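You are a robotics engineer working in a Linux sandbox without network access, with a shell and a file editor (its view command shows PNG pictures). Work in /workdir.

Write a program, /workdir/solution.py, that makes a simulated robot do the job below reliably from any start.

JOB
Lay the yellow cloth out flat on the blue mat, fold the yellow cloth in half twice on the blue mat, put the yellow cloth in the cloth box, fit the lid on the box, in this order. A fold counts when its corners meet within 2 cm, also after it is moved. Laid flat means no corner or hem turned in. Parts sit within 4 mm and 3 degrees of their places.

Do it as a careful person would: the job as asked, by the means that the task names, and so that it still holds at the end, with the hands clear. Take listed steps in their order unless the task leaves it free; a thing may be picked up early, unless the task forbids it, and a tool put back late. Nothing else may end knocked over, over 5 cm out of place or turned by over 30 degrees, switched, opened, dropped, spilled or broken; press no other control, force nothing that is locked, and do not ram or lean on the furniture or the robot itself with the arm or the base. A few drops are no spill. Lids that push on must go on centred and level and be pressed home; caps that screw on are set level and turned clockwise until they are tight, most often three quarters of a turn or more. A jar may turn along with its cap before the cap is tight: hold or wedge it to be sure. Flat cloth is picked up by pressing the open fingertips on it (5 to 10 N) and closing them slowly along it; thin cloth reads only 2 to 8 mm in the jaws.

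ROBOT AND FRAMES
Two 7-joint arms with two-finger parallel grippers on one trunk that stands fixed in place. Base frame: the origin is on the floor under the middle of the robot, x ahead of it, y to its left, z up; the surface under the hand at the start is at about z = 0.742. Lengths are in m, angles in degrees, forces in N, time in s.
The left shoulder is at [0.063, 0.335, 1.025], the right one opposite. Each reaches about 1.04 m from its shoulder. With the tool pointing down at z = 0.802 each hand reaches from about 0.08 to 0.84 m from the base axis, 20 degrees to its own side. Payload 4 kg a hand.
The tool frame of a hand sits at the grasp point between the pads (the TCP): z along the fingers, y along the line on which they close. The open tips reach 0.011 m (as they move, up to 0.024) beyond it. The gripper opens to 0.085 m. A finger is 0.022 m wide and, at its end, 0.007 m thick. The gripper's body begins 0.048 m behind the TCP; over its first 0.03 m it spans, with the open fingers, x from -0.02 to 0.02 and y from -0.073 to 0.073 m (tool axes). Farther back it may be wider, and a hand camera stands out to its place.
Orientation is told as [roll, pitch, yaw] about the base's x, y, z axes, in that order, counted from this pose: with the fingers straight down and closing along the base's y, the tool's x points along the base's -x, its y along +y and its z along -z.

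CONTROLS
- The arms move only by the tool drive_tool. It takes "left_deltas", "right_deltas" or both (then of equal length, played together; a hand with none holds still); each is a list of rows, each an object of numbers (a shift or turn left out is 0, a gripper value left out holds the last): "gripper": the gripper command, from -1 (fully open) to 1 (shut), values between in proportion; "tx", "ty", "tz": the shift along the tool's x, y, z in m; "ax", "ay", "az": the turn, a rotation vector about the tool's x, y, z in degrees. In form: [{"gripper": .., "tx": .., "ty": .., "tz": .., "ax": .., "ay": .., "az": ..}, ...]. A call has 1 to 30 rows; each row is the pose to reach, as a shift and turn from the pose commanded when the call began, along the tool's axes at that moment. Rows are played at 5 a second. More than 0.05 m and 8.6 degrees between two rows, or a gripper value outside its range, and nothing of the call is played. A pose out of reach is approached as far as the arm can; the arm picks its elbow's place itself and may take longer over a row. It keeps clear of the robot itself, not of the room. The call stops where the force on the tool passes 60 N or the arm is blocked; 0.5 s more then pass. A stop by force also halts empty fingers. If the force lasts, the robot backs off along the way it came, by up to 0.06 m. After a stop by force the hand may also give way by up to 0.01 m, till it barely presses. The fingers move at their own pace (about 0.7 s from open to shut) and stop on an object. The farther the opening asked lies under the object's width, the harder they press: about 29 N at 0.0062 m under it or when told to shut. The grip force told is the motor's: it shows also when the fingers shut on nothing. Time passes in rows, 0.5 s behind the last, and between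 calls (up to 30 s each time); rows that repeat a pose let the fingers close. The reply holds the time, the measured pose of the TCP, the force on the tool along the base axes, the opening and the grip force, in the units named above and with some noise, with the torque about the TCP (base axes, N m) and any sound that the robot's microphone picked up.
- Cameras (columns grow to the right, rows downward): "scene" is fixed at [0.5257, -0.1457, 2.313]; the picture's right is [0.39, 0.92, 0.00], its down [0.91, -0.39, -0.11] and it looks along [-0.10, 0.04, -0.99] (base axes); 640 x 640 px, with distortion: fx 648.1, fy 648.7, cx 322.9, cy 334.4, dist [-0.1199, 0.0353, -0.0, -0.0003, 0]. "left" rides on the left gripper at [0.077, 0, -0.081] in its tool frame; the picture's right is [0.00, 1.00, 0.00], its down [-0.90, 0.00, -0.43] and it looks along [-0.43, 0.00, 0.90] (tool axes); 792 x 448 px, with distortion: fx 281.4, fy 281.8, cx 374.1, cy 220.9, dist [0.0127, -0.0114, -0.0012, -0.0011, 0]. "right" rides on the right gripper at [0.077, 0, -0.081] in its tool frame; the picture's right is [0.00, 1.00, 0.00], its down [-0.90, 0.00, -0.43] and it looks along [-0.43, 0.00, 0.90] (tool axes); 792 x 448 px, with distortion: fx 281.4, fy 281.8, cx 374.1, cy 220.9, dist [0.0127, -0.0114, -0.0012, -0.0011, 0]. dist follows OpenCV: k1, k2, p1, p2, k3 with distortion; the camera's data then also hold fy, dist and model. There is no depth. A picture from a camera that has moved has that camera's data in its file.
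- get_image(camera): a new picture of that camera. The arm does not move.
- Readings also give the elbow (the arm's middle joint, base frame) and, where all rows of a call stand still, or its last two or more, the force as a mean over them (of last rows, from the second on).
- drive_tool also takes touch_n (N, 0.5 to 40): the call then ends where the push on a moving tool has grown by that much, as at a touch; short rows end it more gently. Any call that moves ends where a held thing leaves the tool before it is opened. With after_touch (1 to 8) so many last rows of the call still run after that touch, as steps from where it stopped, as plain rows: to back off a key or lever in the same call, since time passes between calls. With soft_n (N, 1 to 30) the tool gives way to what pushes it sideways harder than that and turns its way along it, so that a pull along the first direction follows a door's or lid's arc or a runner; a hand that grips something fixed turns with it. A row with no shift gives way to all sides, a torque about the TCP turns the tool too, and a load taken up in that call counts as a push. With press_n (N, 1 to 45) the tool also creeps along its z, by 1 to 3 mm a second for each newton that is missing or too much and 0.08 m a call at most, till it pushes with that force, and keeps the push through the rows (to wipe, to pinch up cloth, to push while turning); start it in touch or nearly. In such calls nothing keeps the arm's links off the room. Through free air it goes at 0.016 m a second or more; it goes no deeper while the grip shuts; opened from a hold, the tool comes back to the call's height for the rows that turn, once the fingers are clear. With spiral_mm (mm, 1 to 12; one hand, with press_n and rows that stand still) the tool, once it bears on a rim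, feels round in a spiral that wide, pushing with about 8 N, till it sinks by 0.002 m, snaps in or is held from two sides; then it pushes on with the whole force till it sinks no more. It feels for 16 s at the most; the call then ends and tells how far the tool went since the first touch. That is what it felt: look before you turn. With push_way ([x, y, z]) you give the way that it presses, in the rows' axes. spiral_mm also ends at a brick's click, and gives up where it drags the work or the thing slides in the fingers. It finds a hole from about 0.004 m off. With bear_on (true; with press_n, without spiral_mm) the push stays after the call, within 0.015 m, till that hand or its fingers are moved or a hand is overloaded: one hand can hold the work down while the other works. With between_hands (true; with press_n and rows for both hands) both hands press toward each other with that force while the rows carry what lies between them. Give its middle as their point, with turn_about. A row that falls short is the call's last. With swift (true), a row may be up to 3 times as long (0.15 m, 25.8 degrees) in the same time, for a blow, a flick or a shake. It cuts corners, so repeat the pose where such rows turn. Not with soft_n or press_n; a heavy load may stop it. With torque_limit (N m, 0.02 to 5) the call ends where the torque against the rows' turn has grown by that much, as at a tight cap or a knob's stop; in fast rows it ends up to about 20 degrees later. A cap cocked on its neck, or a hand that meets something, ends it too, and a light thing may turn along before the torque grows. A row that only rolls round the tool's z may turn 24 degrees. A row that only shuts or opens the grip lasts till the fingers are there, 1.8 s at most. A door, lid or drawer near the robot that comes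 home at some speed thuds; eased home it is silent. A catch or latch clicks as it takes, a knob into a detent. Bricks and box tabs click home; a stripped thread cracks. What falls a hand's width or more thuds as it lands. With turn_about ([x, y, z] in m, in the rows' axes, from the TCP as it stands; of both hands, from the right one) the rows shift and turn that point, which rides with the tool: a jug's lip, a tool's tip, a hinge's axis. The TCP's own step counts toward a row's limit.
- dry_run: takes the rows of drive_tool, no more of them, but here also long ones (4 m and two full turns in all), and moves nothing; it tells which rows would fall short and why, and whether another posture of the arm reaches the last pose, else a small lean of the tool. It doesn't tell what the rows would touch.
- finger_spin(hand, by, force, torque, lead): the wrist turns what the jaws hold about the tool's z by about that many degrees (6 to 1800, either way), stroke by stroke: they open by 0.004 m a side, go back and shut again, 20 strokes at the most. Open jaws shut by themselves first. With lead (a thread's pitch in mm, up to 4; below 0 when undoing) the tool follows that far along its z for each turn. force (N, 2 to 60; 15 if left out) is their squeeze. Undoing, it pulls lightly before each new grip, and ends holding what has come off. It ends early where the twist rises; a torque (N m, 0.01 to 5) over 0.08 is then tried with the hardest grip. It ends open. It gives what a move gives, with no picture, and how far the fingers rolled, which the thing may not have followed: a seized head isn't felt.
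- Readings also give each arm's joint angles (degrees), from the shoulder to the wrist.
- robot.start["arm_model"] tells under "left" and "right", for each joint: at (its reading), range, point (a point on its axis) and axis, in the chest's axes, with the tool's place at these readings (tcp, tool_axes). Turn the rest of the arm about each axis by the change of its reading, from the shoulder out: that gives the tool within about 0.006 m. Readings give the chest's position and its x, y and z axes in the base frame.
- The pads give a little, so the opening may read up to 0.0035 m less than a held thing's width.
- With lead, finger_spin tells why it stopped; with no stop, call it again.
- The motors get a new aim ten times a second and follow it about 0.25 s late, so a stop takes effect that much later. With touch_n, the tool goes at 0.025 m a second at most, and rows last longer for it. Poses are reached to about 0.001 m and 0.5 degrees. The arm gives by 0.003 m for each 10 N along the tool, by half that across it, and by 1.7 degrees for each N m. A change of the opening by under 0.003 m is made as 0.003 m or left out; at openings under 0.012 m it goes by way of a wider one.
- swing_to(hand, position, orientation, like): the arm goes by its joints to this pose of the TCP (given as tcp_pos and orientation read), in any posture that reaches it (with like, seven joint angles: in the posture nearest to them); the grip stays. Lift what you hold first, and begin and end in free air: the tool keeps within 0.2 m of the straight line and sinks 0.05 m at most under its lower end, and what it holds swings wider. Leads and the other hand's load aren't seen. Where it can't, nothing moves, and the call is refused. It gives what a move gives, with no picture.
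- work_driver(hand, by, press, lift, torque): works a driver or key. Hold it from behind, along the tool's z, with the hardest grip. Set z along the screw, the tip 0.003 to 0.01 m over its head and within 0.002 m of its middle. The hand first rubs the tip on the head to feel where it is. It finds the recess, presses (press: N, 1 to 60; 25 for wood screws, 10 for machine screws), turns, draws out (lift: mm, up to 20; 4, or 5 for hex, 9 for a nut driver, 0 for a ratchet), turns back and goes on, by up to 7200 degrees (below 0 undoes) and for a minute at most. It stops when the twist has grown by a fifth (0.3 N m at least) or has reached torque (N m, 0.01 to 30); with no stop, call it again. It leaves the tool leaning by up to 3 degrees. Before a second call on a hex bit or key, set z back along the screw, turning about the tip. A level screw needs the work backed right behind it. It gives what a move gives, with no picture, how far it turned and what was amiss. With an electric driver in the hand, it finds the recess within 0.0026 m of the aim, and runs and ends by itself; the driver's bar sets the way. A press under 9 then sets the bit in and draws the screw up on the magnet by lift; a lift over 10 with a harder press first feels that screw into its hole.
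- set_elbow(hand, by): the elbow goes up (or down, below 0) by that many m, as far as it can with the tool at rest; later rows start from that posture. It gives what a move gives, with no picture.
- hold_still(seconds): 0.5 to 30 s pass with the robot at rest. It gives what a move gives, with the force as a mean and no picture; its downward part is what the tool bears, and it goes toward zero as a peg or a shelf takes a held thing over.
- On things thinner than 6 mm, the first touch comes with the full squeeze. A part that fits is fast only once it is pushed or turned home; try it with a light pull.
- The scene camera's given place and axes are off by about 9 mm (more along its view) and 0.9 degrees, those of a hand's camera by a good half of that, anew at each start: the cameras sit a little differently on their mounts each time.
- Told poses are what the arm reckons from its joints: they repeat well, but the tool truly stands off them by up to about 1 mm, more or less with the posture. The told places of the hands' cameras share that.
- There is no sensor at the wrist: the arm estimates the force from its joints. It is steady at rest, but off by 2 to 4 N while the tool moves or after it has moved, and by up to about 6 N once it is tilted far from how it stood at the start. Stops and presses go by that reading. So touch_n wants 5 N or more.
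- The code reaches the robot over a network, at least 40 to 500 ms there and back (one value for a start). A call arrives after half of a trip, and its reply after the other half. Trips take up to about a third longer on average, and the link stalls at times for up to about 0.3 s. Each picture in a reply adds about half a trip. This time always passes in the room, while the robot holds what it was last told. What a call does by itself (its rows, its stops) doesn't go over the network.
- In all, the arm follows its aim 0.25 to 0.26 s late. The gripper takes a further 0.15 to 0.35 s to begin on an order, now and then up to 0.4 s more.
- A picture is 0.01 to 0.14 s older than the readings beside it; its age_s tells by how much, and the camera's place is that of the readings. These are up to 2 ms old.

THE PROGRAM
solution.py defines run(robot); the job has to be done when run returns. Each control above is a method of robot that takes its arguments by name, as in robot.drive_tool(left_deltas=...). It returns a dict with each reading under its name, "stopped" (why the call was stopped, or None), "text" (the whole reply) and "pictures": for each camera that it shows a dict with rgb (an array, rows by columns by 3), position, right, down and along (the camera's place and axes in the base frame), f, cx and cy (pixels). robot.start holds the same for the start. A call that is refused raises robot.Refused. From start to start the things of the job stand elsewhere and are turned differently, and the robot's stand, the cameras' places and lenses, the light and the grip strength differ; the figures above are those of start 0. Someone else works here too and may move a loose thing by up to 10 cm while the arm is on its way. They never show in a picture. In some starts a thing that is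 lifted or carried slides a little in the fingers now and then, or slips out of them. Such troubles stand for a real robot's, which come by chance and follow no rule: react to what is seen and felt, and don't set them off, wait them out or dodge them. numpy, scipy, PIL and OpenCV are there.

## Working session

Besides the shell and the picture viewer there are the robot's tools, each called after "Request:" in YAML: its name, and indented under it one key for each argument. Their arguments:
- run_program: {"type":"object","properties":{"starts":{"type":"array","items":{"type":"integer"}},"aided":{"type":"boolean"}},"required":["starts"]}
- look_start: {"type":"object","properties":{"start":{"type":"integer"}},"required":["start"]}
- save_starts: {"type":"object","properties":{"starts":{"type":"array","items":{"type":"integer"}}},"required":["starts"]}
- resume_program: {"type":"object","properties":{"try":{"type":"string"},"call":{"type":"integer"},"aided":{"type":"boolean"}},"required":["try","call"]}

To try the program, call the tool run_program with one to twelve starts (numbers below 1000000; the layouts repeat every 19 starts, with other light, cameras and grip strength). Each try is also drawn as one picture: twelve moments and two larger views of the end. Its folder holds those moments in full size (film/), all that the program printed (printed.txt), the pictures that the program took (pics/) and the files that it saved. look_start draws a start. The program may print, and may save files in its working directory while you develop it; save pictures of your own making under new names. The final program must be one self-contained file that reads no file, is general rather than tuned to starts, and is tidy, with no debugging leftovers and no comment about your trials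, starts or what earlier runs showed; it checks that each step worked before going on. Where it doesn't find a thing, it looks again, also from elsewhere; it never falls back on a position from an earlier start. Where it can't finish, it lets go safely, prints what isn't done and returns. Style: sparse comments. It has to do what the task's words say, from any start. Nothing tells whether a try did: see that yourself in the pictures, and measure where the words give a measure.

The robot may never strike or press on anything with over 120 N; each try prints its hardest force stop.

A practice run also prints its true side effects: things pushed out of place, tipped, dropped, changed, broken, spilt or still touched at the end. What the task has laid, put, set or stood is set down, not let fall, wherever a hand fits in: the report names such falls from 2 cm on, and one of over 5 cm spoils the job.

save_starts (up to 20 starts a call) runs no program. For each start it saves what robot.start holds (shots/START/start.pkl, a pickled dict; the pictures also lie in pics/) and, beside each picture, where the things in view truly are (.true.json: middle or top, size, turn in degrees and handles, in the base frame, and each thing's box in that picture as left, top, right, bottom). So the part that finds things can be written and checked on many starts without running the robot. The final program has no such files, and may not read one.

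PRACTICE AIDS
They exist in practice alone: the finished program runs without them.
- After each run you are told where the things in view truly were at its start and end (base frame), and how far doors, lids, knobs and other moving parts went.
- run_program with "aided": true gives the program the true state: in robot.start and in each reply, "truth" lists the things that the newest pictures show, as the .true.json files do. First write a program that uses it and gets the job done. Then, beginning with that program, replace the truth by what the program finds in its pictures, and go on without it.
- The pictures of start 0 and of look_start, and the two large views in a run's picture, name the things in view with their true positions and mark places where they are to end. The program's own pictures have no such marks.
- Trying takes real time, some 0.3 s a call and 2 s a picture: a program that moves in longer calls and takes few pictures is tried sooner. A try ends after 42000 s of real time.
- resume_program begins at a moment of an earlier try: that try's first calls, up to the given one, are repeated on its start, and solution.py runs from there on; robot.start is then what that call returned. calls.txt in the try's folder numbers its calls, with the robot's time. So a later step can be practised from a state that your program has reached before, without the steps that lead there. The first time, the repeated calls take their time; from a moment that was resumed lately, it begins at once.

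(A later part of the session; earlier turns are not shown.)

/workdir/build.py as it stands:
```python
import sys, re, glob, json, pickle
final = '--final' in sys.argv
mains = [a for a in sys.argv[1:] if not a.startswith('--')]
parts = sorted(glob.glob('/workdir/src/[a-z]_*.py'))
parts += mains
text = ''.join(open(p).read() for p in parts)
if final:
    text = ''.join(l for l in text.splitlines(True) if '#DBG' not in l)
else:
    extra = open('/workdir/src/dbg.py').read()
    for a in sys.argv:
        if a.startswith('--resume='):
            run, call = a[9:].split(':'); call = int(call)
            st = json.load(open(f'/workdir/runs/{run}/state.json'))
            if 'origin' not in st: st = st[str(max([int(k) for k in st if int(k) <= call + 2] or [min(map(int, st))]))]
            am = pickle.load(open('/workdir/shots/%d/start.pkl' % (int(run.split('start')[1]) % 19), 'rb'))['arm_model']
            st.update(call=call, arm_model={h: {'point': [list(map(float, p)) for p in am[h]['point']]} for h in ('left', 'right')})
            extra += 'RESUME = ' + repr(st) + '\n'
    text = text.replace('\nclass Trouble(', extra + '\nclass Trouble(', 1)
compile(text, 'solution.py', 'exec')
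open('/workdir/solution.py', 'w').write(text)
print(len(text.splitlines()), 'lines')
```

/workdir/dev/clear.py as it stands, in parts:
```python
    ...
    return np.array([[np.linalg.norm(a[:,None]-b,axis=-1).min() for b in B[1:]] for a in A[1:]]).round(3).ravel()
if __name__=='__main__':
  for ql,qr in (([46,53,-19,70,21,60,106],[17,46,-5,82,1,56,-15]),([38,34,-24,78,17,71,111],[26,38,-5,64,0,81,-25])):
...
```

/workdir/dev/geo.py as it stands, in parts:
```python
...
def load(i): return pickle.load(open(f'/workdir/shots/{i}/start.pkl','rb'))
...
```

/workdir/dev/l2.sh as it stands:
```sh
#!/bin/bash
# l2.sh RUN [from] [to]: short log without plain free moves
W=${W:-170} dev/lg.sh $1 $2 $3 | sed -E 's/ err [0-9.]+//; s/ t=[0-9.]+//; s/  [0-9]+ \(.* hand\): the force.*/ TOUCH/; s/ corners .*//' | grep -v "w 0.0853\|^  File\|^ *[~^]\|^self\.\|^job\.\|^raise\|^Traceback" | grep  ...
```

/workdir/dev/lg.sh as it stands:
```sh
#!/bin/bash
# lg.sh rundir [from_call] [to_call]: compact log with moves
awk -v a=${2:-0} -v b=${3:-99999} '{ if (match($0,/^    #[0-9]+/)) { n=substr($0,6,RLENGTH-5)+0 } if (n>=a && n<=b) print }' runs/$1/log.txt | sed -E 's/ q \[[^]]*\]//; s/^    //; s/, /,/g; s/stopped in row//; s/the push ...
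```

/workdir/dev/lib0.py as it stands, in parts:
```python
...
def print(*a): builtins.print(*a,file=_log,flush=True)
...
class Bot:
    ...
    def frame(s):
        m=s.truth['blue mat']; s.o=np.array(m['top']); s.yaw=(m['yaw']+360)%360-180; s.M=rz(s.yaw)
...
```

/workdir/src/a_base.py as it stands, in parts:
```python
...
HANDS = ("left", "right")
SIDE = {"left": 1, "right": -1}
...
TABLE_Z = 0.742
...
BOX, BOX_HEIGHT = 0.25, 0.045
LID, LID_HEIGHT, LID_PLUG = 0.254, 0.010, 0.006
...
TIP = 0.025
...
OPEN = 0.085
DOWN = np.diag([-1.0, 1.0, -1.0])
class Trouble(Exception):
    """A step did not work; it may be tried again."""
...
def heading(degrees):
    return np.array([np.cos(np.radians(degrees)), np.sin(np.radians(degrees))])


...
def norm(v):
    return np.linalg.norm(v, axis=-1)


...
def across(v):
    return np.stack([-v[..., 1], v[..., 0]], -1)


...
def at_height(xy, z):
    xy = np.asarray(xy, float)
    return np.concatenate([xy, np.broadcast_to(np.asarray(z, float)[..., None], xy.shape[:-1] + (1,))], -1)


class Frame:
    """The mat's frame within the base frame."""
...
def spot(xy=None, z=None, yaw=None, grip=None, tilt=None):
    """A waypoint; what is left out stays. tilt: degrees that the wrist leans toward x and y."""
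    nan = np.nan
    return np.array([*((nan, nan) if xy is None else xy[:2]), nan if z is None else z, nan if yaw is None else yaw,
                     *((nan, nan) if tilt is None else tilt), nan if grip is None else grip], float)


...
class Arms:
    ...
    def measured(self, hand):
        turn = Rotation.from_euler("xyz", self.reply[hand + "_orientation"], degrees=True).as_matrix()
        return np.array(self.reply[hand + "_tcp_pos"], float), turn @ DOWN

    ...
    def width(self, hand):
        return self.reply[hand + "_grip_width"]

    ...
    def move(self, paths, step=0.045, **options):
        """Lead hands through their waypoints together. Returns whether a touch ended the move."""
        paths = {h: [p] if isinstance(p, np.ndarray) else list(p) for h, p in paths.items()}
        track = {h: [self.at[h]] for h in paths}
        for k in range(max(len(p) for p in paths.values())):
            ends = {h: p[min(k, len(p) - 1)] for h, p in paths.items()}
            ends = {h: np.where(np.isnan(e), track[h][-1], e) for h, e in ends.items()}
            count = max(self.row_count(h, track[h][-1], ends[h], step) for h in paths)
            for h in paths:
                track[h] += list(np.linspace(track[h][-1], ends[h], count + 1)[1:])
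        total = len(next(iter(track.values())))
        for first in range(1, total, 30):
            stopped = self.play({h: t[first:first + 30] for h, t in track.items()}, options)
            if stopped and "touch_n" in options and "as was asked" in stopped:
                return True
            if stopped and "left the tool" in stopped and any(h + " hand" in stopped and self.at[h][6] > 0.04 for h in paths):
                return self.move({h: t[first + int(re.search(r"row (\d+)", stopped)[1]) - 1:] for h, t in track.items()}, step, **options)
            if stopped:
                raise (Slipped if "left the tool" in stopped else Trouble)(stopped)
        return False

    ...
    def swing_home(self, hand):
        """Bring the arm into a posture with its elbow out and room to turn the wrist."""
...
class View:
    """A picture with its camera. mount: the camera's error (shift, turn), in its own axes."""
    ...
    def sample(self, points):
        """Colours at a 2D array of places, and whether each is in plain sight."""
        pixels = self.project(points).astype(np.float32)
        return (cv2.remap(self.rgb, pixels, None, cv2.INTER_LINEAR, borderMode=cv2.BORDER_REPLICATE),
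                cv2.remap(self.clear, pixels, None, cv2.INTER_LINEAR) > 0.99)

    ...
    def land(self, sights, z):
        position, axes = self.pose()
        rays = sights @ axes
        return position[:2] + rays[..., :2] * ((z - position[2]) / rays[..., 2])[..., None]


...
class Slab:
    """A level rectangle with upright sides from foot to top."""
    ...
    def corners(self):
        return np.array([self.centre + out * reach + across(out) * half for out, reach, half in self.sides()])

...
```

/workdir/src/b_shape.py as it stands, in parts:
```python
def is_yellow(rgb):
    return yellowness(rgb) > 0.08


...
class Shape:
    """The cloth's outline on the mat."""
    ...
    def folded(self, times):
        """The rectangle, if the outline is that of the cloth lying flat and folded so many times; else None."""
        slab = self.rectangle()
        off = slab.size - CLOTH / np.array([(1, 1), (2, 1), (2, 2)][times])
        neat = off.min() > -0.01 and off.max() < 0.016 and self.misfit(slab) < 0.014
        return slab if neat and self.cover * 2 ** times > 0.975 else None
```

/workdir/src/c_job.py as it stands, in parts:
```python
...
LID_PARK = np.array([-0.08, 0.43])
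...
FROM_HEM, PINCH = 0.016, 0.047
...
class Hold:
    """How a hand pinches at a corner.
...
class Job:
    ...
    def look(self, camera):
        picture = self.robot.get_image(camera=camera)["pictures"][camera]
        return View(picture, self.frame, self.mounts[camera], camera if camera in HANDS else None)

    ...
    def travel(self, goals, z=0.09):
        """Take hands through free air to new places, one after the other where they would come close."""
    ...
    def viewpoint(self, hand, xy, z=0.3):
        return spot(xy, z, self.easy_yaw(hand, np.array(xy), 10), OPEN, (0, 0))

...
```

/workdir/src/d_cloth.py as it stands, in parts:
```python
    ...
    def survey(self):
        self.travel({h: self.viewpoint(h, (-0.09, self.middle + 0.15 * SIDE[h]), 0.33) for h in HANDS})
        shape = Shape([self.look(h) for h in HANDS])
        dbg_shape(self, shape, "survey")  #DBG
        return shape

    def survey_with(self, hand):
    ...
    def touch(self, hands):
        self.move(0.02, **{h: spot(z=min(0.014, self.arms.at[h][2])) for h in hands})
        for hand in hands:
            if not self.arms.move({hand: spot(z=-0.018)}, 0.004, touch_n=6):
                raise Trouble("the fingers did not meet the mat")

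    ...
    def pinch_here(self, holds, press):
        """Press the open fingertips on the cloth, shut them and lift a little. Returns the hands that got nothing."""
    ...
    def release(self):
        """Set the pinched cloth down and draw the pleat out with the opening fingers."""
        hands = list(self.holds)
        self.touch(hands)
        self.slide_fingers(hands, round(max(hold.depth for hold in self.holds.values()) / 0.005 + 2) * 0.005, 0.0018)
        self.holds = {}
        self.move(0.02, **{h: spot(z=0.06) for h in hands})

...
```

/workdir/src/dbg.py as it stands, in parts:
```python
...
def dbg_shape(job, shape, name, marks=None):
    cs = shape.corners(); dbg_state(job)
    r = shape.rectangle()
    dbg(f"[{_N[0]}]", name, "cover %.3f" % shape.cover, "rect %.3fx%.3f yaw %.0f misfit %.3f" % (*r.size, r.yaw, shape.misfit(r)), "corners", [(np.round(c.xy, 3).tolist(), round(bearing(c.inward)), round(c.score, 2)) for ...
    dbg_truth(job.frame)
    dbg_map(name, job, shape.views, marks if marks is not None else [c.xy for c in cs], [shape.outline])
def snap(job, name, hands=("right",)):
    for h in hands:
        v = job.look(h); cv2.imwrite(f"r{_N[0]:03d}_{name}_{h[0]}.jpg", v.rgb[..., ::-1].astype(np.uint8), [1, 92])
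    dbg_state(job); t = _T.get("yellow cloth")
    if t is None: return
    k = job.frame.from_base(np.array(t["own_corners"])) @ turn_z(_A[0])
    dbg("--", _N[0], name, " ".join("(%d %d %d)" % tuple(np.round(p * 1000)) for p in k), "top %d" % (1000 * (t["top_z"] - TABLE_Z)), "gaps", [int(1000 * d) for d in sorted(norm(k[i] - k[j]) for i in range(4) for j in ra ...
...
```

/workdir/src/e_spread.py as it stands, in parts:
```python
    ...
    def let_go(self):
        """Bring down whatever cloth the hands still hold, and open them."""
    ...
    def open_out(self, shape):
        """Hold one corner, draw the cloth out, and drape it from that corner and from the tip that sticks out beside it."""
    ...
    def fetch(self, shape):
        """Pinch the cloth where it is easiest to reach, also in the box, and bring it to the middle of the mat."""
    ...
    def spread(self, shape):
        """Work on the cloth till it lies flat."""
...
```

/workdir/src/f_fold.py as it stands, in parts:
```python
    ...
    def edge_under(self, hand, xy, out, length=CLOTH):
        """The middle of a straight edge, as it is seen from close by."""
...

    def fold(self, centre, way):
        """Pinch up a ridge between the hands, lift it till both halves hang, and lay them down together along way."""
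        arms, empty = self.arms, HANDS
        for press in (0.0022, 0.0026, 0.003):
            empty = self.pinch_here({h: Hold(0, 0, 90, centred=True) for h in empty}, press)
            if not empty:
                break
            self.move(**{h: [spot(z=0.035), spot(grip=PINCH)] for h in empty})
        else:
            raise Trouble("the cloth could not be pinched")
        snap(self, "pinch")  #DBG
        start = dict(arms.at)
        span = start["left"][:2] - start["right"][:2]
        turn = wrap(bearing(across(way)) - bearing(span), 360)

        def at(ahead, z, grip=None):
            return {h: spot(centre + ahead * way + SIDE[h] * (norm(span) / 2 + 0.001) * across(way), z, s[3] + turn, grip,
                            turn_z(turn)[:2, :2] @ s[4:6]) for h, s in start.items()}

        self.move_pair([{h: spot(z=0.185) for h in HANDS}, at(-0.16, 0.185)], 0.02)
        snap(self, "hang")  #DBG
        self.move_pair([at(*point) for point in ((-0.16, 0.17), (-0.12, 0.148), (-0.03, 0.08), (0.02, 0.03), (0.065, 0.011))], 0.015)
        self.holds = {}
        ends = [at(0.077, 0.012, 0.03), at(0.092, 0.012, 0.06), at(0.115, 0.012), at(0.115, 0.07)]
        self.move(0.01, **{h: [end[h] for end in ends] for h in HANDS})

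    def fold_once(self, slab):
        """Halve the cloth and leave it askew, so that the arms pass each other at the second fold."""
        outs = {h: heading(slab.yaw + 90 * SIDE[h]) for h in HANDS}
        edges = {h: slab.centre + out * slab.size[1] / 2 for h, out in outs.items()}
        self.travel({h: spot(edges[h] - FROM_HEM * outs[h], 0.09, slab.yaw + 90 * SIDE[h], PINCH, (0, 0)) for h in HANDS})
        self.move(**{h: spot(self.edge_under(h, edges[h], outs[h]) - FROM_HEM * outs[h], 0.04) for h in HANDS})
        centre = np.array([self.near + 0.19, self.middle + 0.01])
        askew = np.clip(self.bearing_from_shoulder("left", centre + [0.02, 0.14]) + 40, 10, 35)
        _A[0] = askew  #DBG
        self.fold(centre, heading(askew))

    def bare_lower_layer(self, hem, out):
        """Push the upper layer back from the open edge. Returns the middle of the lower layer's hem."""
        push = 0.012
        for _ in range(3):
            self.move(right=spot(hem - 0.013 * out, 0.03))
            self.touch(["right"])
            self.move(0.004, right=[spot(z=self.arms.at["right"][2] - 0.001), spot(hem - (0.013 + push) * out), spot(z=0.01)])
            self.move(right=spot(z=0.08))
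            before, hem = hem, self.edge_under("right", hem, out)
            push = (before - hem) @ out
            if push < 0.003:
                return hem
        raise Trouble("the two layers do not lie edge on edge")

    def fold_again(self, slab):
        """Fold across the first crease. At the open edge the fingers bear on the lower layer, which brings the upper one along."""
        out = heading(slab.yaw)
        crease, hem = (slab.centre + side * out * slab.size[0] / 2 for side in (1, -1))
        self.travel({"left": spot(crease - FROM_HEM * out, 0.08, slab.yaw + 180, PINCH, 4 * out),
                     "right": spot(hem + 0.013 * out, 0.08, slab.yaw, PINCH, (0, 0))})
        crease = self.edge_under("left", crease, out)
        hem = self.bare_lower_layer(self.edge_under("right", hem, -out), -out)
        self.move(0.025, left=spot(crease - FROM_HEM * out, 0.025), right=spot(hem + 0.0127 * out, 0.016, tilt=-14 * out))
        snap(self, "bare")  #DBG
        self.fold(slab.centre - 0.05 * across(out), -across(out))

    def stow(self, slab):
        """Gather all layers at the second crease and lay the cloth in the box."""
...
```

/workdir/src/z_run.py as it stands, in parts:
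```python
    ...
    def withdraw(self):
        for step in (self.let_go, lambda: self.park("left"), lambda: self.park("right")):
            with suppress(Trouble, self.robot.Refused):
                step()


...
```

```bash
cd /workdir; dev/l2.sh 031_start1 176 209 | cut -c1-200; PAT='r(195|201|203)' W=1350 python3 dev/raw.py 450 031_start1; cat dev/raw.py
```

```text
#178 r [-0.1032,-0.0465,0.2222] yaw 5 F [-0.9,0.4,-1.1] w 0.0685 0.0 
edge left [-0.0099,0.1765,-0.1763]
edge right [0.0002,0.1799,-0.1783]
#184 r [-0.12,0.0343,-0.0013] yaw 12 F [0.6,-1.0,0.4] w 0.0475 0.2 TOUCH
#185 r [-0.1091,0.0353,0.0092] yaw 12 F [0.8,-1.1,-2.2] w 0.0475 0.0 
edge right [-0.0073,0.178,-0.1781]
#190 r [-0.1144,0.0348,-0.0014] yaw 12 F [-1.0,-1.2,1.3] w 0.0475 0.0 TOUCH
#191 r [-0.1084,0.0362,0.0098] yaw 12 F [1.7,-0.9,-3.8] w 0.0475 0.1 
edge right [-0.0021,0.1782,-0.178]
-- 195 bare (-118 232 4) (-121 -117 6) (-117 -121 1) (-115 234 1) top 8 gaps [5,7]
#197 l [0.0219,0.0637,-0.0014] yaw 192 F [-0.9,2.1,2.5] w 0.0465 0.0 TOUCH
#198 r [-0.114,0.035,0.001] yaw 12 F [0.4,-0.7,-1.2] w 0.0475 0.0 TOUCH
#199 l [0.0222,0.0631,0.0011] yaw 192 F [-1.4,1.3,4.4] w 0.002 9.3 
#199 r [-0.1145,0.0355,0.0031] yaw 12 F [1.5,-1.2,1.8] w 0.002 10.8 
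#200 l [0.022,0.0637,0.0149] yaw 192 F [-0.9,1.6,2.0] w 0.002 8.5 
#200 r [-0.1146,0.0347,0.0149] yaw 12 F [-0.1,0.2,-1.9] w 0.002 10.8 
-- 201 pinch (-116 216 3) (-115 -103 5) (-108 -120 1) (-111 225 1) top 32 gaps [10,18]
#202 l [0.0038,0.1728,0.1852] yaw 192 F [-1.5,1.4,2.2] w 0.002 9.1 
#202 r [-0.135,0.1437,0.1845] yaw 12 F [1.7,-2.1,-0.5] w 0.002 10.7 
-- 203 hang (-106 179 24) (-105 159 21) (72 82 1) (1 204 1) top 200 gaps [20,112,117]
#204 l [0.0494,-0.0473,0.0105] yaw 192 F [-1.6,0.9,0.7] w 0.002 8.7 
#204 r [-0.0887,-0.0768,0.0108] yaw 12 F [0.2,-3.2,-1.0] w 0.002 11.0 
#206 r [-0.0906,-0.1078,0.3296] yaw -0 F [0.8,0.1,-1.3] w 0.0833 0.0 
[208] survey cover 0.351 rect 0.239x0.214 yaw 9 misfit 0.056
  TRUE cloth [[-0.129,0.071,0.002],[-0.126,0.077,0.001],[0.053,0.096,0.001],[-0.056,0.138,0.001]] open 0.34 top 0.032 gaps [6,93,99,116]
# raw.py WIDTH run... : montage of raw snapshots r*.jpg (pattern via PAT)
import sys,glob,cv2,numpy as np,os,re
w=int(sys.argv[1]); pat=os.environ.get('PAT','.'); W=int(os.environ.get('W',1900)); T=[]
for r in sys.argv[2:]:
    for f in sorted(glob.glob(f'/workdir/runs/{r}/r[0-9]*.jpg')):
        if not re.search(pat,os.path.basename(f)): continue
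        im=cv2.imread(f)
        if im.shape[1]==792: im=im[:,60:700]
        t=cv2.resize(im,(w,int(w*448/640)),interpolation=cv2.INTER_AREA)
        lab=r.replace('_start',':')+' '+os.path.basename(f)[1:-4]
        cv2.putText(t,lab,(2,11),0,0.38,(0,0,0),3); cv2.putText(t,lab,(2,11),0,0.38,(255,255,255),1); T.append(t)
n=W//w; rows=[np.hstack(T[i:i+n]) for i in range(0,len(T),n)]; W=max(r.shape[1] for r in rows)
cv2.imwrite('/tmp/a.png',np.vstack([np.pad(r,((0,0),(0,W-r.shape[1]),(0,0))) for r in rows]))
```

View /tmp/a.png

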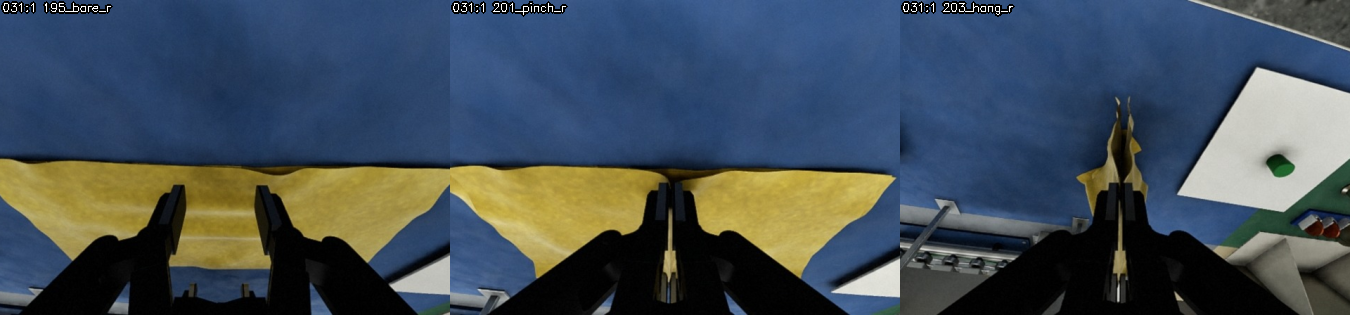

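```bash
cd /workdir; cat dev/x9_m3.py; dev/l2.sh 025_start1 184 216 | cut -c1-200; dev/l2.sh 024_start1 184 216 | cut -c1-200
```

```text
def run(robot):
    job = dbg_resume(robot); arms = job.arms
    try:
        slab = Shape([job.look(h) for h in HANDS]).rectangle()
        a = slab.yaw; ex = heading(a); ey = across(ex); c = slab.centre.copy()
        off = {"left": 0.0875 - 0.016, "right": -0.0875 + 0.013}
        holds = {"left": Hold(a + 180, -4, 45, centred=True), "right": Hold(a, 0, -45, centred=True)}
        P = lambda h, d, z, g=None, t=0: spot(c + off[h] * ex + d * ey, z, holds[h].yaw, g, holds[h].lean * heading(holds[h].yaw) - t * ey)
        job.travel({h: P(h, 0, 0.07, 0.055) for h in HANDS})
        sh = Shape([job.look("right")]); loc = (sh.outline - c) @ np.array([ex, ey]).T
        hem = np.median(loc[(abs(loc[:, 1]) < 0.04) & (loc[:, 0] < -0.07), 0]) - 0.001
        off["right"] = hem + 0.012
        job.move(0.02, right=P("right", 0, 0.014))
        job.touch(["right"]); z = arms.at["right"][2]
        off["right"] += 0.012
        job.move(0.004, right=[spot(z=z - 0.001), P("right", 0, z - 0.001), spot(z=0.012)])
        off["right"] = hem + 0.0107 + 0.002; holds["right"].lean = -14
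        job.move(0.01, right=P("right", 0, 0.014))
        snap(job, "exposed")
        job.touch(HANDS); job.holds = dict(holds)
        job.slide_fingers(HANDS, 0, 0.002)
        job.move(0.01, **{h: spot(z=0.015) for h in HANDS})
        snap(job, "pinchR", HANDS)
        job.move(0.02, **{h: spot(z=0.18) for h in HANDS}); arms.wait(0.5)
        snap(job, "hang", HANDS)
        for k in range(2):
            off["left"] += 0.004
            job.move(0.002, left=[P("left", 0, 0.18)] * 3); snap(job, "pull")
        job.move(0.015, **{h: [P(h, 0.1 + d, z) for d, z in ((0, 0.18), (0, 0.17), (-0.04, 0.148), (-0.13, 0.08))] for h in HANDS})
        job.move(0.015, **{h: [P(h, 0.1 + d, z) for d, z in ((-0.18, 0.03), (-0.225, 0.011))] for h in HANDS})
        job.move(0.01, **{h: [P(h, -0.137, 0.012, 0.03), P(h, -0.152, 0.012, 0.06), P(h, -0.175, 0.012), spot(z=0.07)] for h in HANDS}); job.holds = {}
        snap(job, "open", HANDS)
    except Exception:
        dbg(_tb.format_exc()); print(_tb.format_exc()[-60:])
#191 r [-0.1224,0.0237,-0.0031] yaw 23 F [0.0,-1.8,0.6] w 0.0555 0.1 TOUCH
-- 194 exposed (-116 241 2) (-118 -103 4) (-113 -110 1) (-116 245 1) top 12 gaps [3,8]
#196 l [0.0157,0.0803,-0.0034] yaw 203 F [-1.4,0.5,2.5] w 0.0553 0.9 TOUCH
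#197 r [-0.1207,0.0239,-0.0011] yaw 23 F [-0.9,-2.3,0.0] w 0.0555 0.2 TOUCH
#198 l [0.0164,0.0794,0.0008] yaw 203 F [0.0,1.1,3.5] w 0.0025 30.1 
#198 r [-0.1196,0.0239,0.003] yaw 23 F [-0.5,-3.0,2.2] w 0.0027 31.0 
#199 l [0.0157,0.0805,0.0152] yaw 203 F [-1.0,1.5,0.7] w 0.0025 29.4 
#199 r [-0.1209,0.0234,0.0145] yaw 23 F [0.0,-2.6,-3.9] w 0.0027 31.1 
-- 201 pinchR (-106 221 2) (-112 -86 4) (-114 -86 1) (-109 221 1) top 41 gaps [3,3]
#202 l [0.0163,0.0804,0.1806] yaw 203 F [-0.9,-0.1,0.8] w 0.0025 29.6 
#202 r [-0.1203,0.0235,0.1806] yaw 23 F [-0.6,-1.3,-2.2] w 0.0027 31.6 
-- 205 hang (-104 76 24) (-112 49 28) (-112 52 21) (-112 66 24) top 200 gaps [7,13,13,17,25,28]
#206 l [0.0191,0.0827,0.1803] yaw 203 F [-0.2,-0.3,1.3] w 0.0025 29.8 
-- 207 pull (-103 77 24) (-111 51 28) (-111 54 21) (-111 67 24) top 200 gaps [7,12,13,16,24,27]
#208 l [0.023,0.0844,0.1799] yaw 203 F [-1.0,-0.8,1.1] w 0.0025 29.8 
-- 209 pull (-103 77 23) (-111 54 27) (-111 57 21) (-110 68 24) top 199 gaps [6,11,11,14,21,24]
#210 l [0.0349,0.0569,0.0804] yaw 203 F [-1.4,0.6,1.8] w 0.0025 29.7 
#210 r [-0.1091,-0.0047,0.0798] yaw 23 F [1.7,-0.9,-2.0] w 0.0027 30.5 
#211 l [0.0721,-0.0303,0.0118] yaw 203 F [-2.2,0.5,3.4] w 0.0025 30.2 
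#211 r [-0.0714,-0.0917,0.0111] yaw 23 F [3.2,-0.8,-0.8] w 0.0027 30.8 
-- 214 open (-102 101 3) (-110 86 1) (-107 96 1) (-102 100 1) top 18 gaps [2,6,7,11,17,18]
#191 r [-0.122,0.0242,-0.0031] yaw 23 F [-0.9,-0.4,0.1] w 0.0553 0.6 TOUCH
-- 194 exposed
  TRUE cloth [[-0.202,0.177,0.001],[-0.067,-0.141,0.005],[-0.062,-0.145,0.001],[-0.202,0.18,0.001]] open 0.51 top 0.012 gaps [3,7]
#196 l [0.016,0.0809,-0.0034] yaw 203 F [-1.5,1.1,2.3] w 0.0555 0.4 TOUCH
#197 r [-0.1207,0.023,-0.0015] yaw 23 F [-1.2,-2.0,-0.7] w 0.0553 0.0 TOUCH
#198 l [0.016,0.0818,0.0009] yaw 203 F [-1.5,1.8,4.4] w 0.002 30.4 
#198 r [-0.1213,0.0248,0.0027] yaw 23 F [-0.6,-1.2,0.9] w 0.0053 3.1 
#199 l [0.0159,0.0821,0.0153] yaw 203 F [-0.1,0.6,0.3] w 0.002 30.4 
#199 r [-0.1212,0.0228,0.015] yaw 23 F [0.6,-2.2,-0.7] w 0.0027 31.3 
-- 200 pinchR
  TRUE cloth [[-0.182,0.166,0.001],[-0.065,-0.127,0.004],[-0.065,-0.129,0.001],[-0.184,0.164,0.001]] open 0.45 top 0.037 gaps [2,3]
#201 l [0.016,0.0818,0.1807] yaw 203 F [0.6,0.7,-0.1] w 0.002 30.6 
#201 r [-0.1214,0.0231,0.1803] yaw 23 F [0.5,-2.4,-1.3] w 0.0027 30.8 
-- 203 hang
  TRUE cloth [[-0.115,0.035,0.019],[-0.123,0.011,0.024],[-0.124,0.016,0.016],[-0.111,0.027,0.018]] open 0.06 top 0.199 gaps [8,9,17,20,21,25]
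#204 l [0.0272,0.0552,0.0793] yaw 203 F [-1.3,1.1,1.5] w 0.002 30.2 
#204 r [-0.1102,-0.0047,0.0797] yaw 23 F [-0.9,-2.2,-1.5] w 0.0027 31.0 
-- 205 half
  TRUE cloth [[-0.151,0.117,0.003],[-0.15,0.075,0.001],[-0.159,0.1,0.001],[-0.147,0.114,0.001]] open 0.19 top 0.099 gaps [4,18,18,26,39,41]
#206 l [0.0578,-0.0192,0.0097] yaw 203 F [-2.5,2.5,5.8] w 0.0025 31.3 
#206 r [-0.0783,-0.0782,0.0097] yaw 23 F [-0.0,-1.5,3.3] w 0.0032 30.7 
-- 207 low
  TRUE cloth [[-0.134,0.077,0.006],[-0.144,0.057,0.001],[-0.147,0.066,0.001],[-0.134,0.076,0.001]] open 0.25 top 0.030 gaps [5,9,16,17,21,23]
-- 209 open
  TRUE cloth [[-0.134,0.076,0.006],[-0.144,0.056,0.001],[-0.146,0.066,0.001],[-0.134,0.076,0.001]] open 0.26 top 0.019 gaps [5,10,15,16,22,23]
```

```bash
cd /workdir; grep -n "^ *19[89]\|^ *200" runs/031_start1/calls.txt | cut -c1-900; echo; grep -n "^ *19[89]" runs/025_start1/calls.txt | cut -c1-900; grep "w 0.00[0-9]* " runs/031_start1/log.txt | cut -c1-120 | sed -E 's/ err.*F//' | head -40; diff <(grep -A12 "def slide_fingers" runs/025_start1/solution.py) <(grep -A12 "def slide_fingers" runs/031_start1/solution.py)
```

```text
198:198 445.9 s drive_tool
199:199 454.4 s drive_tool
200:200 456.0 s drive_tool

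198:198 441.0 s drive_tool
199:199 442.3 s drive_tool
    #168 t=389.1 l [-0.0201, 0.198, 0.0002] [0.5, 0.1, 3.7] w 0.002 31.0 q [-3, 54, -41, 95, 45, 49,
    #168 t=389.1 r [-0.0184, -0.122, 0.0006] [0.4, -1.3, 1.0] w 0.002 15.9 q [6, 49, -20, 90, 22, 4
    #169 t=390.6 l [-0.0215, 0.1981, 0.0145] [-0.1, 1.5, 1.3] w 0.002 30.7 q [-3, 52, -42, 94, 44, 5
    #169 t=390.6 r [-0.0203, -0.1227, 0.0149] [-1.0, -0.5, -2.9] w 0.002 15.0 q [6, 48, -21, 90, 22
    #171 t=396.2 l [-0.2312, 0.1776, 0.1854] [-1.2, 0.4, 1.3] w 0.002 30.8 q [-4, 19, -57, 112, 19,
    #171 t=396.2 r [-0.1656, -0.1387, 0.1842] [0.7, -1.3, -2.7] w 0.002 15.5 q [-5, 18, -32, 107, 1
    #173 t=402.2 l [-0.0109, 0.2237, 0.0103] [-0.9, -0.4, 2.2] w 0.002 31.1 q [-5, 52, -39, 94, 41,
    #173 t=402.2 r [0.0545, -0.0924, 0.0102] [-1.5, -1.9, -1.0] w 0.002 15.1 q [8, 57, -23, 70, 23,
    #199 t=454.4 l [0.0222, 0.0631, 0.0011] [-1.4, 1.3, 4.4] w 0.002 9.3 q [20, 60, -20, 65, 16, 61
    #199 t=454.4 r [-0.1145, 0.0355, 0.0031] [1.5, -1.2, 1.8] w 0.002 10.8 q [26, 43, -25, 111, 57, 
    #200 t=456.0 l [0.022, 0.0637, 0.0149] [-0.9, 1.6, 2.0] w 0.002 8.5 q [20, 59, -20, 64, 16, 62,
    #200 t=456.0 r [-0.1146, 0.0347, 0.0149] [-0.1, 0.2, -1.9] w 0.002 10.8 q [25, 42, -26, 110, 56,
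    #202 t=460.5 l [0.0038, 0.1728, 0.1852] [-1.5, 1.4, 2.2] w 0.002 9.1 q [9, 39, -23, 72, 11, 75,
    #202 t=460.5 r [-0.135, 0.1437, 0.1845] [1.7, -2.1, -0.5] w 0.002 10.7 q [29, 35, -42, 88, 38, 6
    #204 t=466.5 l [0.0494, -0.0473, 0.0105] [-1.6, 0.9, 0.7] w 0.002 8.7 q [32, 74, -18, 28, 14, 8
    #204 t=466.5 r [-0.0887, -0.0768, 0.0108] [0.2, -3.2, -1.0] w 0.002 11.0 q [8, 40, -26, 117, 60,
    #217 t=502.7 r [0.009, -0.0243, 0.0006] [-1.3, -0.1, 3.2] w 0.0067 3.1 q [23, 53, -5, 78, 3, 4
    #218 t=504.7 r [0.0078, -0.0263, 0.015] [-0.3, -0.7, -2.7] w 0.0032 29.9 q [23, 51, -5, 78, 3,
    #220 t=510.4 r [-0.0517, -0.2408, 0.1799] [-0.5, 0.1, -3.0] w 0.0032 30.7 q [2, 28, -2, 89, -1
    #221 t=514.8 r [-0.0529, -0.3756, 0.0194] [0.6, 0.3, -2.2] w 0.0032 30.4 q [-14, 44, -2, 95, 0
    #222 t=515.9 r [-0.0536, -0.3758, 0.0134] [3.0, -0.3, -1.6] w 0.0032 30.6 q [-14, 44, -2, 95, 
    #223 t=517.6 r [-0.0529, -0.3749, 0.0055] [0.4, 0.8, 0.0] w 0.0032 30.6 q [-14, 45, -2, 95, 0,
13c13
<     def corner_under(self, hand, corner):
---
>     def pinch_here(self, holds, press):
```

```bash
cd /workdir; python3 - <<'E'
import glob,re,collections
for f in sorted(glob.glob('runs/*/log.txt')):
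    last={}; out=[]
    for l in open(f):
        m=re.match(r'\s+#(\d+) t=\S+ (\w) .* w ([\d.]+) ([\d.]+) q',l)
        if not m: continue
        n,h,w,F=int(m[1]),m[2],float(m[3]),float(m[4])
        p=last.get(h,[(1,0),(1,0)])
        if p[0][0]>0.02 and p[1][0]<0.012 and w<0.012: out.append(f"{h}{p[0][0]*1000:.0f}:{w*1000:.1f}/{F:.0f}")
        last[h]=[p[1],(w,F)]
    if out: print(f.split('/')[1].replace('_start',':'),' '.join(out))
E
```

```text
011:2 l30:2.1/33 r30:2.1/33 r30:0.0/27
011:7 l30:1.6/41 r30:1.6/41 r30:0.4/41
011:9 l30:2.4/12 r30:0.0/27
012:1 l30:1.5/30 r30:0.0/22 l30:2.0/31 r30:2.0/31 l30:2.0/30 r30:1.5/26 l30:0.0/25 r30:1.5/30
012:12 l30:1.9/30 r30:1.5/31
012:2 l30:2.1/32 r30:1.6/32 r30:0.0/26 l30:0.0/26 r30:2.1/33 l30:0.0/27 r30:1.6/33 l30:0.0/27 r30:2.1/33
012:5 l30:2.1/26 r30:1.5/26 r30:0.0/21 l30:0.9/26 r30:1.5/25 l30:0.0/20 l30:0.0/20
012:7 l30:1.6/41 r30:1.6/40 l30:0.0/0 r30:1.6/41 l30:1.6/41 r30:0.0/33 l30:0.4/42 r30:1.6/41
012:9 l30:2.0/34 r30:0.0/26 l30:1.7/34 r30:2.0/34 r30:0.0/27 l30:1.7/34 r30:2.7/33 r30:0.0/27 l30:1.7/34
013:1 l40:2.0/31 r40:2.0/31 l50:1.5/30 r50:2.0/8
014:1 l40:2.0/31 r40:2.0/31 l40:2.5/11 r40:2.0/31
015:1 l85:0.0/25 r85:0.0/22 l85:0.0/23 r85:0.0/23 l40:2.0/31 r40:2.0/30
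016:1 l40:2.0/31 r40:2.0/31 r40:2.0/31
017:1 l40:2.0/31 r56:2.7/30 l65:3.2/31 r50:10.7/31 l45:3.2/31 r45:3.2/13
018:1 l60:3.2/31 r58:8.5/30
019:1 l40:2.0/30 r40:2.0/31 l60:2.7/9 l65:0.0/25 r65:0.0/25
020:1 l50:2.5/30 r60:2.5/31
021:1 l56:2.5/31 r60:3.2/4
023:1 l56:2.5/31 r55:1.5/31
024:1 l56:2.0/30 r55:2.7/31
025:1 l55:2.5/29 r56:2.7/31
026:1 r66:4.7/19
030:1 l54:0.0/25 r54:2.0/31
031:1 l47:2.0/31 r47:2.0/15 l46:2.0/8 r48:2.0/11 r64:3.2/30 r70:0.0/25 r85:0.0/25
```

```bash
cd /workdir; ls runs/031_start1/pics | tr '\n' ' ' | cut -c1-900; ls runs/025_start1/pics | tr '\n' ' ' | cut -c1-500
```

```text
195_right.json 195_right.png 197_left.json 197_left.png 198_right.json 198_right.png 200_left.json 200_left.png 201_right.json 201_right.png 209_right.json 209_right.png 211_right.json 211_right.png 216_left.json 216_left.png 217_right.json 217_right.png 220_left.json 220_left.png 221_right.json 221_right.png 227_right.json 227_right.png 234_right.json 234_right.png 236_right.json 236_right.png 243_right.json 243_right.png 245_right.json 245_right.png 249_left.json 249_left.png 250_right.json 250_right.png 254_right.json 254_right.png 256_right.json 256_right.png 262_right.json 262_right.png 273_right.json 273_right.png 274_right.json 274_right.png 275_right.json 275_right.png 280_left.json 280_left.png 282_left.json 282_left.png 286_left.json 286_left.png 290_left.json 290_left.png 294_left.json 294_left.png 296_left.json 296_left.png 301_left.json 301_left.png 305_left.json 305_left.pn
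226_right.json 226_right.png 227_left.json 227_left.png 228_right.json 228_right.png 230_right.json 230_right.png 236_right.json 236_right.png 243_left.json 243_left.png 244_right.json 244_right.png 247_left.json 247_left.png 248_right.json 248_right.png 250_right.json 250_right.png 252_right.json 252_right.png 257_left.json 257_left.png 258_right.json 258_right.png 
```

```bash
cd /workdir; python3 - <<'E'
import cv2,numpy as np
T=[]
for f in ['031_start1/pics/221','031_start1/pics/227','031_start1/pics/234','031_start1/pics/236','025_start1/pics/236','025_start1/pics/244']:
    im=cv2.imread(f'runs/{f}_right.png')[190:330,220:540]
    T.append(cv2.resize(im,None,fx=2,fy=2,interpolation=cv2.INTER_CUBIC))
cv2.imwrite('/tmp/a.png',np.vstack([np.hstack(T[i:i+2]) for i in (0,2,4)]))
E
```

```text
(no output)
```

View /tmp/a.png

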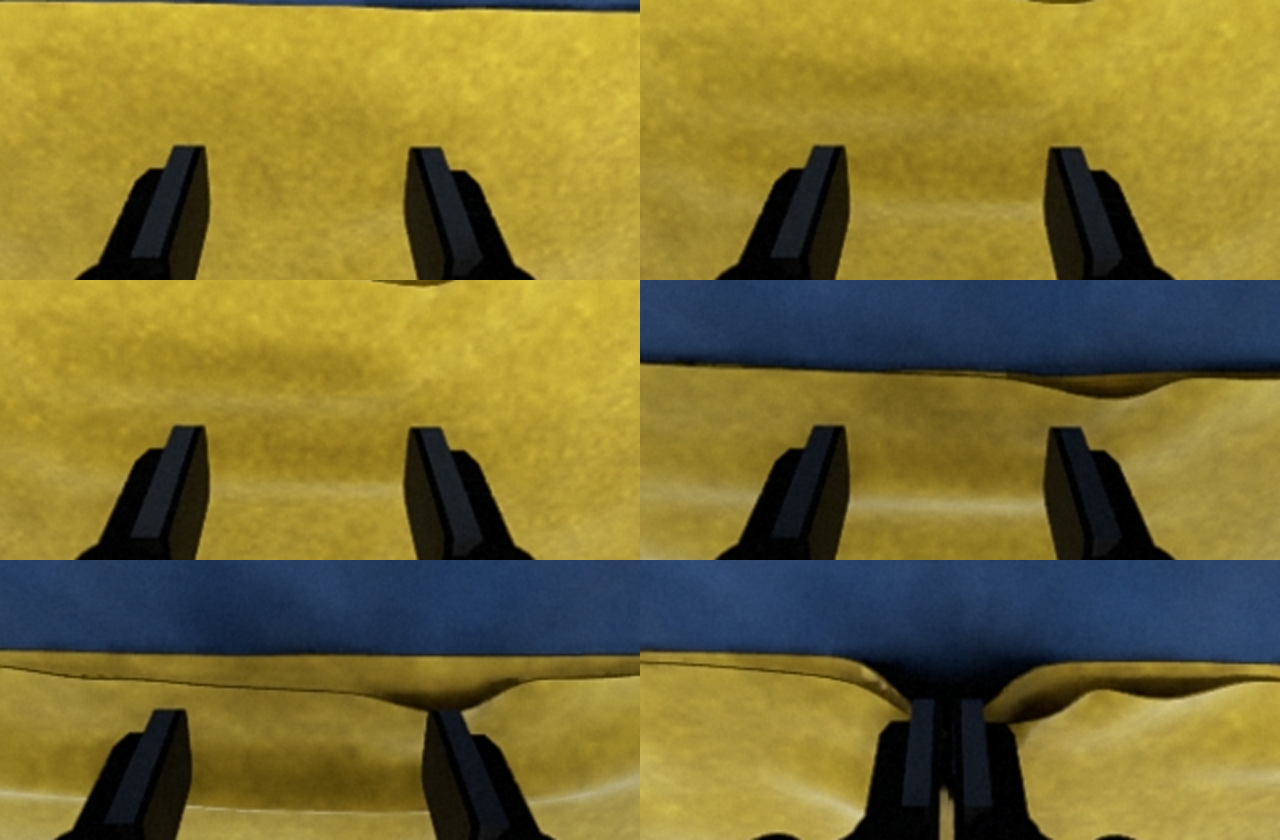

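```bash
cd /workdir; ls dev | tr '\n' ' '; cat build.py; cat > dev/off.py <<'E'
# offline helpers: load the sources, a run's state and its pictures
import glob,json,re,sys,types,os
src=''.join(open(f).read() for f in sorted(glob.glob('/workdir/src/[a-z]_*.py')))
src='\n'.join(l for l in src.split('\n') if '#DBG' not in l)
exec(compile(src,'src','exec'))
def state(run,call=10**9):
    S=json.load(open(f'/workdir/runs/{run}/state.json')); k=max([int(c) for c in S if int(c)<=call] or [min(map(int,S))]); s=S[str(k)]
    fr=Frame(); fr.origin,fr.axes=np.array(s['origin']),np.array(s['axes']); return fr,s
def view(run,name):
    fr,s=state(run); cam=name.split('_')[1]
    p=json.load(open(f'/workdir/runs/{run}/pics/{name}.json')); p['rgb']=cv2.imread(f'/workdir/runs/{run}/pics/{name}.png')[...,::-1]
    return View(p,fr,np.array(s['mounts'][cam]),cam if cam!='scene' else None)
E
python3 - <<'E'
import sys; sys.path.insert(0,'/workdir/dev')
from off import *
for run,name,xy,yaw in (('031_start1','243_right',(-0.1146,0.0347),12),('025_start1','244_right',(-0.1209,0.0234),23),('031_start1','236_right',(-0.1146,0.0347),12),('025_start1','236_right',(-0.1209,0.0234),23)):
    sh=Shape([view(run,name)]); out=heading(yaw); loc=(sh.outline-xy)@np.array([out,across(out)]).T
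    b=loc[(loc[:,0]>0.0)&(loc[:,0]<0.04),1]
    print(run,name,np.median(b[b>0.1]),np.median(b[b<-0.1]),(b>0.1).sum(),(b<-0.1).sum())
E
```

```text
arm.py c_job_old.py clear.py e1.py e2.py e3.py e4.py e5.py e6.py ev.sh geo.py l2.sh lg.sh lib0.py maps.py mont.py raw.py sm.sh src_v1 x1.py x10.py x11.py x12.py x2.py x3.py x4.py x5.py x6.py x7.py x8.py x9.py x9_m3.py import sys, re, glob, json, pickle
final = '--final' in sys.argv
mains = [a for a in sys.argv[1:] if not a.startswith('--')]
parts = sorted(glob.glob('/workdir/src/[a-z]_*.py'))
parts += mains
text = ''.join(open(p).read() for p in parts)
if final:
    text = ''.join(l for l in text.splitlines(True) if '#DBG' not in l)
else:
    extra = open('/workdir/src/dbg.py').read()
    for a in sys.argv:
        if a.startswith('--resume='):
            run, call = a[9:].split(':'); call = int(call)
            st = json.load(open(f'/workdir/runs/{run}/state.json'))
            if 'origin' not in st: st = st[str(max([int(k) for k in st if int(k) <= call + 2] or [min(map(int, st))]))]
            am = pickle.load(open('/workdir/shots/%d/start.pkl' % (int(run.split('start')[1]) % 19), 'rb'))['arm_model']
            st.update(call=call, arm_model={h: {'point': [list(map(float, p)) for p in am[h]['point']]} for h in ('left', 'right')})
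            extra += 'RESUME = ' + repr(st) + '\n'
    text = text.replace('\nclass Trouble(', extra + '\nclass Trouble(', 1)
compile(text, 'solution.py', 'exec')
open('/workdir/solution.py', 'w').write(text)
print(len(text.splitlines()), 'lines')
031_start1 243_right 0.1691140963790534 -0.174513139206384 19 19
025_start1 244_right nan -0.16007109710843231 0 19
031_start1 236_right 0.17910348407720922 -0.18038202481078686 18 19
025_start1 236_right 0.18177598183536262 -0.18034860054531843 19 18
numpy/_core/fromnumeric.py:3860: RuntimeWarning: Mean of empty slice.
  return _methods._mean(a, axis=axis, dtype=dtype,
numpy/_core/_methods.py:144: RuntimeWarning: invalid value encountered in scalar divide
  ret = ret.dtype.type(ret / rcount)
```

```bash
cd /workdir; python3 - <<'E'
import re
p='src/f_fold.py'; s=open(p).read()
s=s.replace('''    def fold(self, centre, way):
        """Pinch up a ridge between the hands, lift it till both halves hang, and lay them down together along way."""
        arms, empty = self.arms, HANDS
        for press in (0.0022, 0.0026, 0.003):
            empty = self.pinch_here({h: Hold(0, 0, 90, centred=True) for h in empty}, press)
            if not empty:
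                break
            self.move(**{h: [spot(z=0.035), spot(grip=PINCH)] for h in empty})
        else:
            raise Trouble("the cloth could not be pinched")
        snap(self, "pinch")  #DBG
        start = dict(arms.at)
''','''    def pinch_ridge(self):
        """Pinch up a ridge that runs from one hand to the other."""
        empty, width = HANDS, self.arms.at["left"][6]
        for press in (0.0022, 0.0026, 0.003):
            empty = self.pinch_here({h: Hold(0, 0, 90, centred=True) for h in empty}, press)
            if not empty:
                snap(self, "pinch")  #DBG
                return
            self.move(**{h: [spot(z=0.035), spot(grip=width)] for h in empty})
        raise Trouble("the cloth could not be pinched")

    def fold(self, centre, way):
        """Lift the ridge till both halves hang from it, and lay them down together along way."""
        start = dict(self.arms.at)
''')
s=s.replace('''        self.move(**{h: spot(self.edge_under(h, edges[h], outs[h]) - FROM_HEM * outs[h], 0.04) for h in HANDS})
''','''        self.move(**{h: spot(self.edge_under(h, edges[h], outs[h]) - FROM_HEM * outs[h] - 0.003 * heading(slab.yaw), 0.04) for h in HANDS})
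        self.pinch_ridge()
''')
s=s.replace('''        push = 0.012
        for _ in range(3):
            self.move(right=spot(hem - 0.013 * out, 0.03))
            self.touch(["right"])
            self.move(0.004, right=[spot(z=self.arms.at["right"][2] - 0.001), spot(hem - (0.013 + push) * out), spot(z=0.01)])
            self.move(right=spot(z=0.08))
            before, hem = hem, self.edge_under("right", hem, out)
            push = (before - hem) @ out
            if push < 0.003:
                return hem
''','''        for _ in range(3):
            self.move(right=spot(hem - 0.013 * out, 0.03))
            self.touch(["right"])
            self.move(0.004, right=[spot(z=self.arms.at["right"][2] - 0.0012), spot(), spot(hem - 0.026 * out), spot(), spot(z=0.01)])
            self.move(right=spot(z=0.08))
            before, hem = hem, self.edge_under("right", hem, out)
            if (before - hem) @ out < 0.004:
                return hem
''')
s=s.replace('''0.08, slab.yaw + 180, PINCH, 4 * out)''','''0.08, slab.yaw + 180, 0.055, 4 * out)''').replace('''0.08, slab.yaw, PINCH, (0, 0))})''','''0.08, slab.yaw, 0.055, (0, 0))})''')
s=s.replace('''        self.move(0.025, left=spot(crease - FROM_HEM * out, 0.025), right=spot(hem + 0.0127 * out, 0.016, tilt=-14 * out))
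        snap(self, "bare")  #DBG
''','''        aside = 0.002 * across(out)
        self.move(0.025, left=spot(crease - FROM_HEM * out + aside, 0.025), right=spot(hem + 0.0127 * out + aside, 0.016, tilt=-14 * out))
        snap(self, "bare")  #DBG
        self.pinch_ridge()
        ends = np.array([[hem + inside * out + way * across(out) for inside in np.linspace(0.015, 0.045, 9)] for way in (0.166, -0.166)])
        if is_yellow(self.look("right").sample(at_height(ends, 0.002))[0]).mean(1).max() > 0.5:
            self.release()
            raise Trouble("the lower layer has not come along")
''')
open(p,'w').write(s)
p='src/d_cloth.py'; s=open(p).read()
s=s.replace('''        self.travel({h: self.viewpoint(h, (-0.09, self.middle + 0.15 * SIDE[h]), 0.33) for h in HANDS})
        shape = Shape([self.look(h) for h in HANDS])
        dbg_shape(self, shape, "survey")  #DBG
        return shape
''','''        for x, apart in ((-0.09, 0.15), (-0.05, 0.34)):
            self.travel({h: self.viewpoint(h, (x, self.middle + apart * SIDE[h]), 0.33) for h in HANDS})
            with suppress(Trouble):
                shape = Shape([self.look(h) for h in HANDS]); dbg_shape(self, shape, "survey"); return shape  #DBG
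                return Shape([self.look(h) for h in HANDS])
        raise Trouble("the cloth is not in sight")
''')
open(p,'w').write(s)
E
cat > dev/mock.py <<'E'
# smoke test with a kinematic robot and drawn pictures of a flat polygon
import sys; sys.path.insert(0,'/workdir/dev')
import off; from off import *
import pickle, traceback
class Refused(Exception): pass
class Mock:
    Refused=Refused
    def __init__(s,n):
        s.start=pickle.load(open(f'/workdir/shots/{n}/start.pkl','rb')); s.r=dict(s.start); s.calls=0
    def pose(s,h): return np.array(s.r[h+'_tcp_pos'],float),Rotation.from_euler('xyz',s.r[h+'_orientation'],degrees=True).as_matrix()@DOWN
    def put(s,h,p,R): s.r[h+'_tcp_pos']=p; s.r[h+'_orientation']=Rotation.from_matrix(R@DOWN).as_euler('xyz',degrees=True)
    def drive_tool(s,**k):
        s.calls+=1; s.r['stopped']=None; s.r['text']=''
        for h in HANDS:
            rows=k.get(h+'_deltas')
            if not rows: continue
            assert len(rows)<=30
            p,R=s.pose(h); lp,lR=p,R
            for row in rows:
                v=np.array([row.get(x,0) for x in ('tx','ty','tz','ax','ay','az')]); assert np.isfinite(v).all()
                q,Q=p+R@v[:3],R@Rotation.from_rotvec(v[3:],degrees=True).as_matrix()
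                if norm(q-lp)>0.05 or Rotation.from_matrix(lR.T@Q).magnitude()>np.radians(8.6): raise Refused('row too long')
                lp,lR=q,Q; s.put(h,q,Q)
                if 'gripper' in row: s.r[h+'_grip_width']=max(0.004,(1-row['gripper'])/2*OPEN)
                if 'touch_n' in k and (q+TIP*Q[:,2])[2]<TABLE_Z: s.r['stopped']='as was asked'; break
        return dict(s.r)
    def hold_still(s,**k): return dict(s.r)
    def swing_to(s,hand,position,orientation,like): s.r[hand+'_tcp_pos']=position; s.r[hand+'_orientation']=orientation; return dict(s.r)
    def get_image(s,camera):
        p,R=s.pose(camera); pic=dict(s.start['pictures'][camera])
        pic.update(position=p+R@[0.077,0,-0.081],right=R@[0,1,0],down=R@[-0.9026,0,-0.4305],along=R@[-0.4305,0,0.9026],dist=np.zeros(5))
        v=View(pic,s.job.frame,np.zeros(6)); u,w=np.meshgrid(np.arange(792),np.arange(448))
        xy=v.land(np.stack([(u-v.centre[0])/v.focal[0],(w-v.centre[1])/v.focal[1],u*0+1],-1),0)
        m=np.zeros((1400,1400),np.uint8); cv2.fillPoly(m,[np.int32(s.poly*1000+700)],1)
        ins=cv2.remap(m,np.float32(xy*1000+700),None,cv2.INTER_NEAREST)>0
        pic['rgb']=np.where(ins[...,None],[200,170,40],[40,70,130]); return {'pictures':{camera:pic}}
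def job(n=1,run='031_start1'):
    r=Mock(n); j=Job(r); r.job=j; fr,s=state(run); j.frame.origin,j.frame.axes=fr.origin,fr.axes
    j.lid=Slab(LID_PARK,0,LID,0.01,0.01); j.box=Slab(*s['box'],BOX,0.002,BOX_HEIGHT); j.measure_box=lambda:None
    for h in HANDS: j.arms.swing_home(h)
    return r,j
if __name__=='__main__':
    sq=lambda c,yaw,size: Slab(c,yaw,size,0,0).corners()
    for name,poly,f in (('spread',sq((-0.03,0.03),10,0.33),lambda j:j.spread(j.survey())),('spread2',sq((-0.03,0.03),40,(0.15,0.3)),lambda j:j.open_out(j.survey())),
        ('fetch',sq((-0.05,-0.34),0,0.18),lambda j:j.fetch(j.survey())),('f1',sq((-0.03,0.03),3,0.35),lambda j:j.fold_once(j.survey().folded(0))),
        ('f2',sq((-0.03,0.03),20,(0.178,0.35)),lambda j:j.fold_again(j.survey().folded(1))),('stow',sq((-0.03,0.03),20,0.178),lambda j:j.stow(j.survey().folded(2))),('w',sq((0,0),0,0.2),lambda j:j.withdraw())):
        r,j=job(); r.poly=poly
        try: f(j); print(name,'ok',r.calls)
        except Trouble as t: print(name,'trouble',t,r.calls); j.let_go()
        except Exception: print(name); traceback.print_exc()
E
time python3 dev/mock.py; python3 -m pyflakes --version
```

```text
spread trouble the cloth does not lie flat 148
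spread2 ok 29
fetch ok 12
f1 ok 11
f2 trouble the lower layer has not come along 19
stow ok 16
w ok 7
real	0m6.284s
user	0m8.023s
sys	0m0.453s
python3.13: No module named pyflakes
```

```bash
cd /workdir; python3 build.py
```

```text
1422 lines
```

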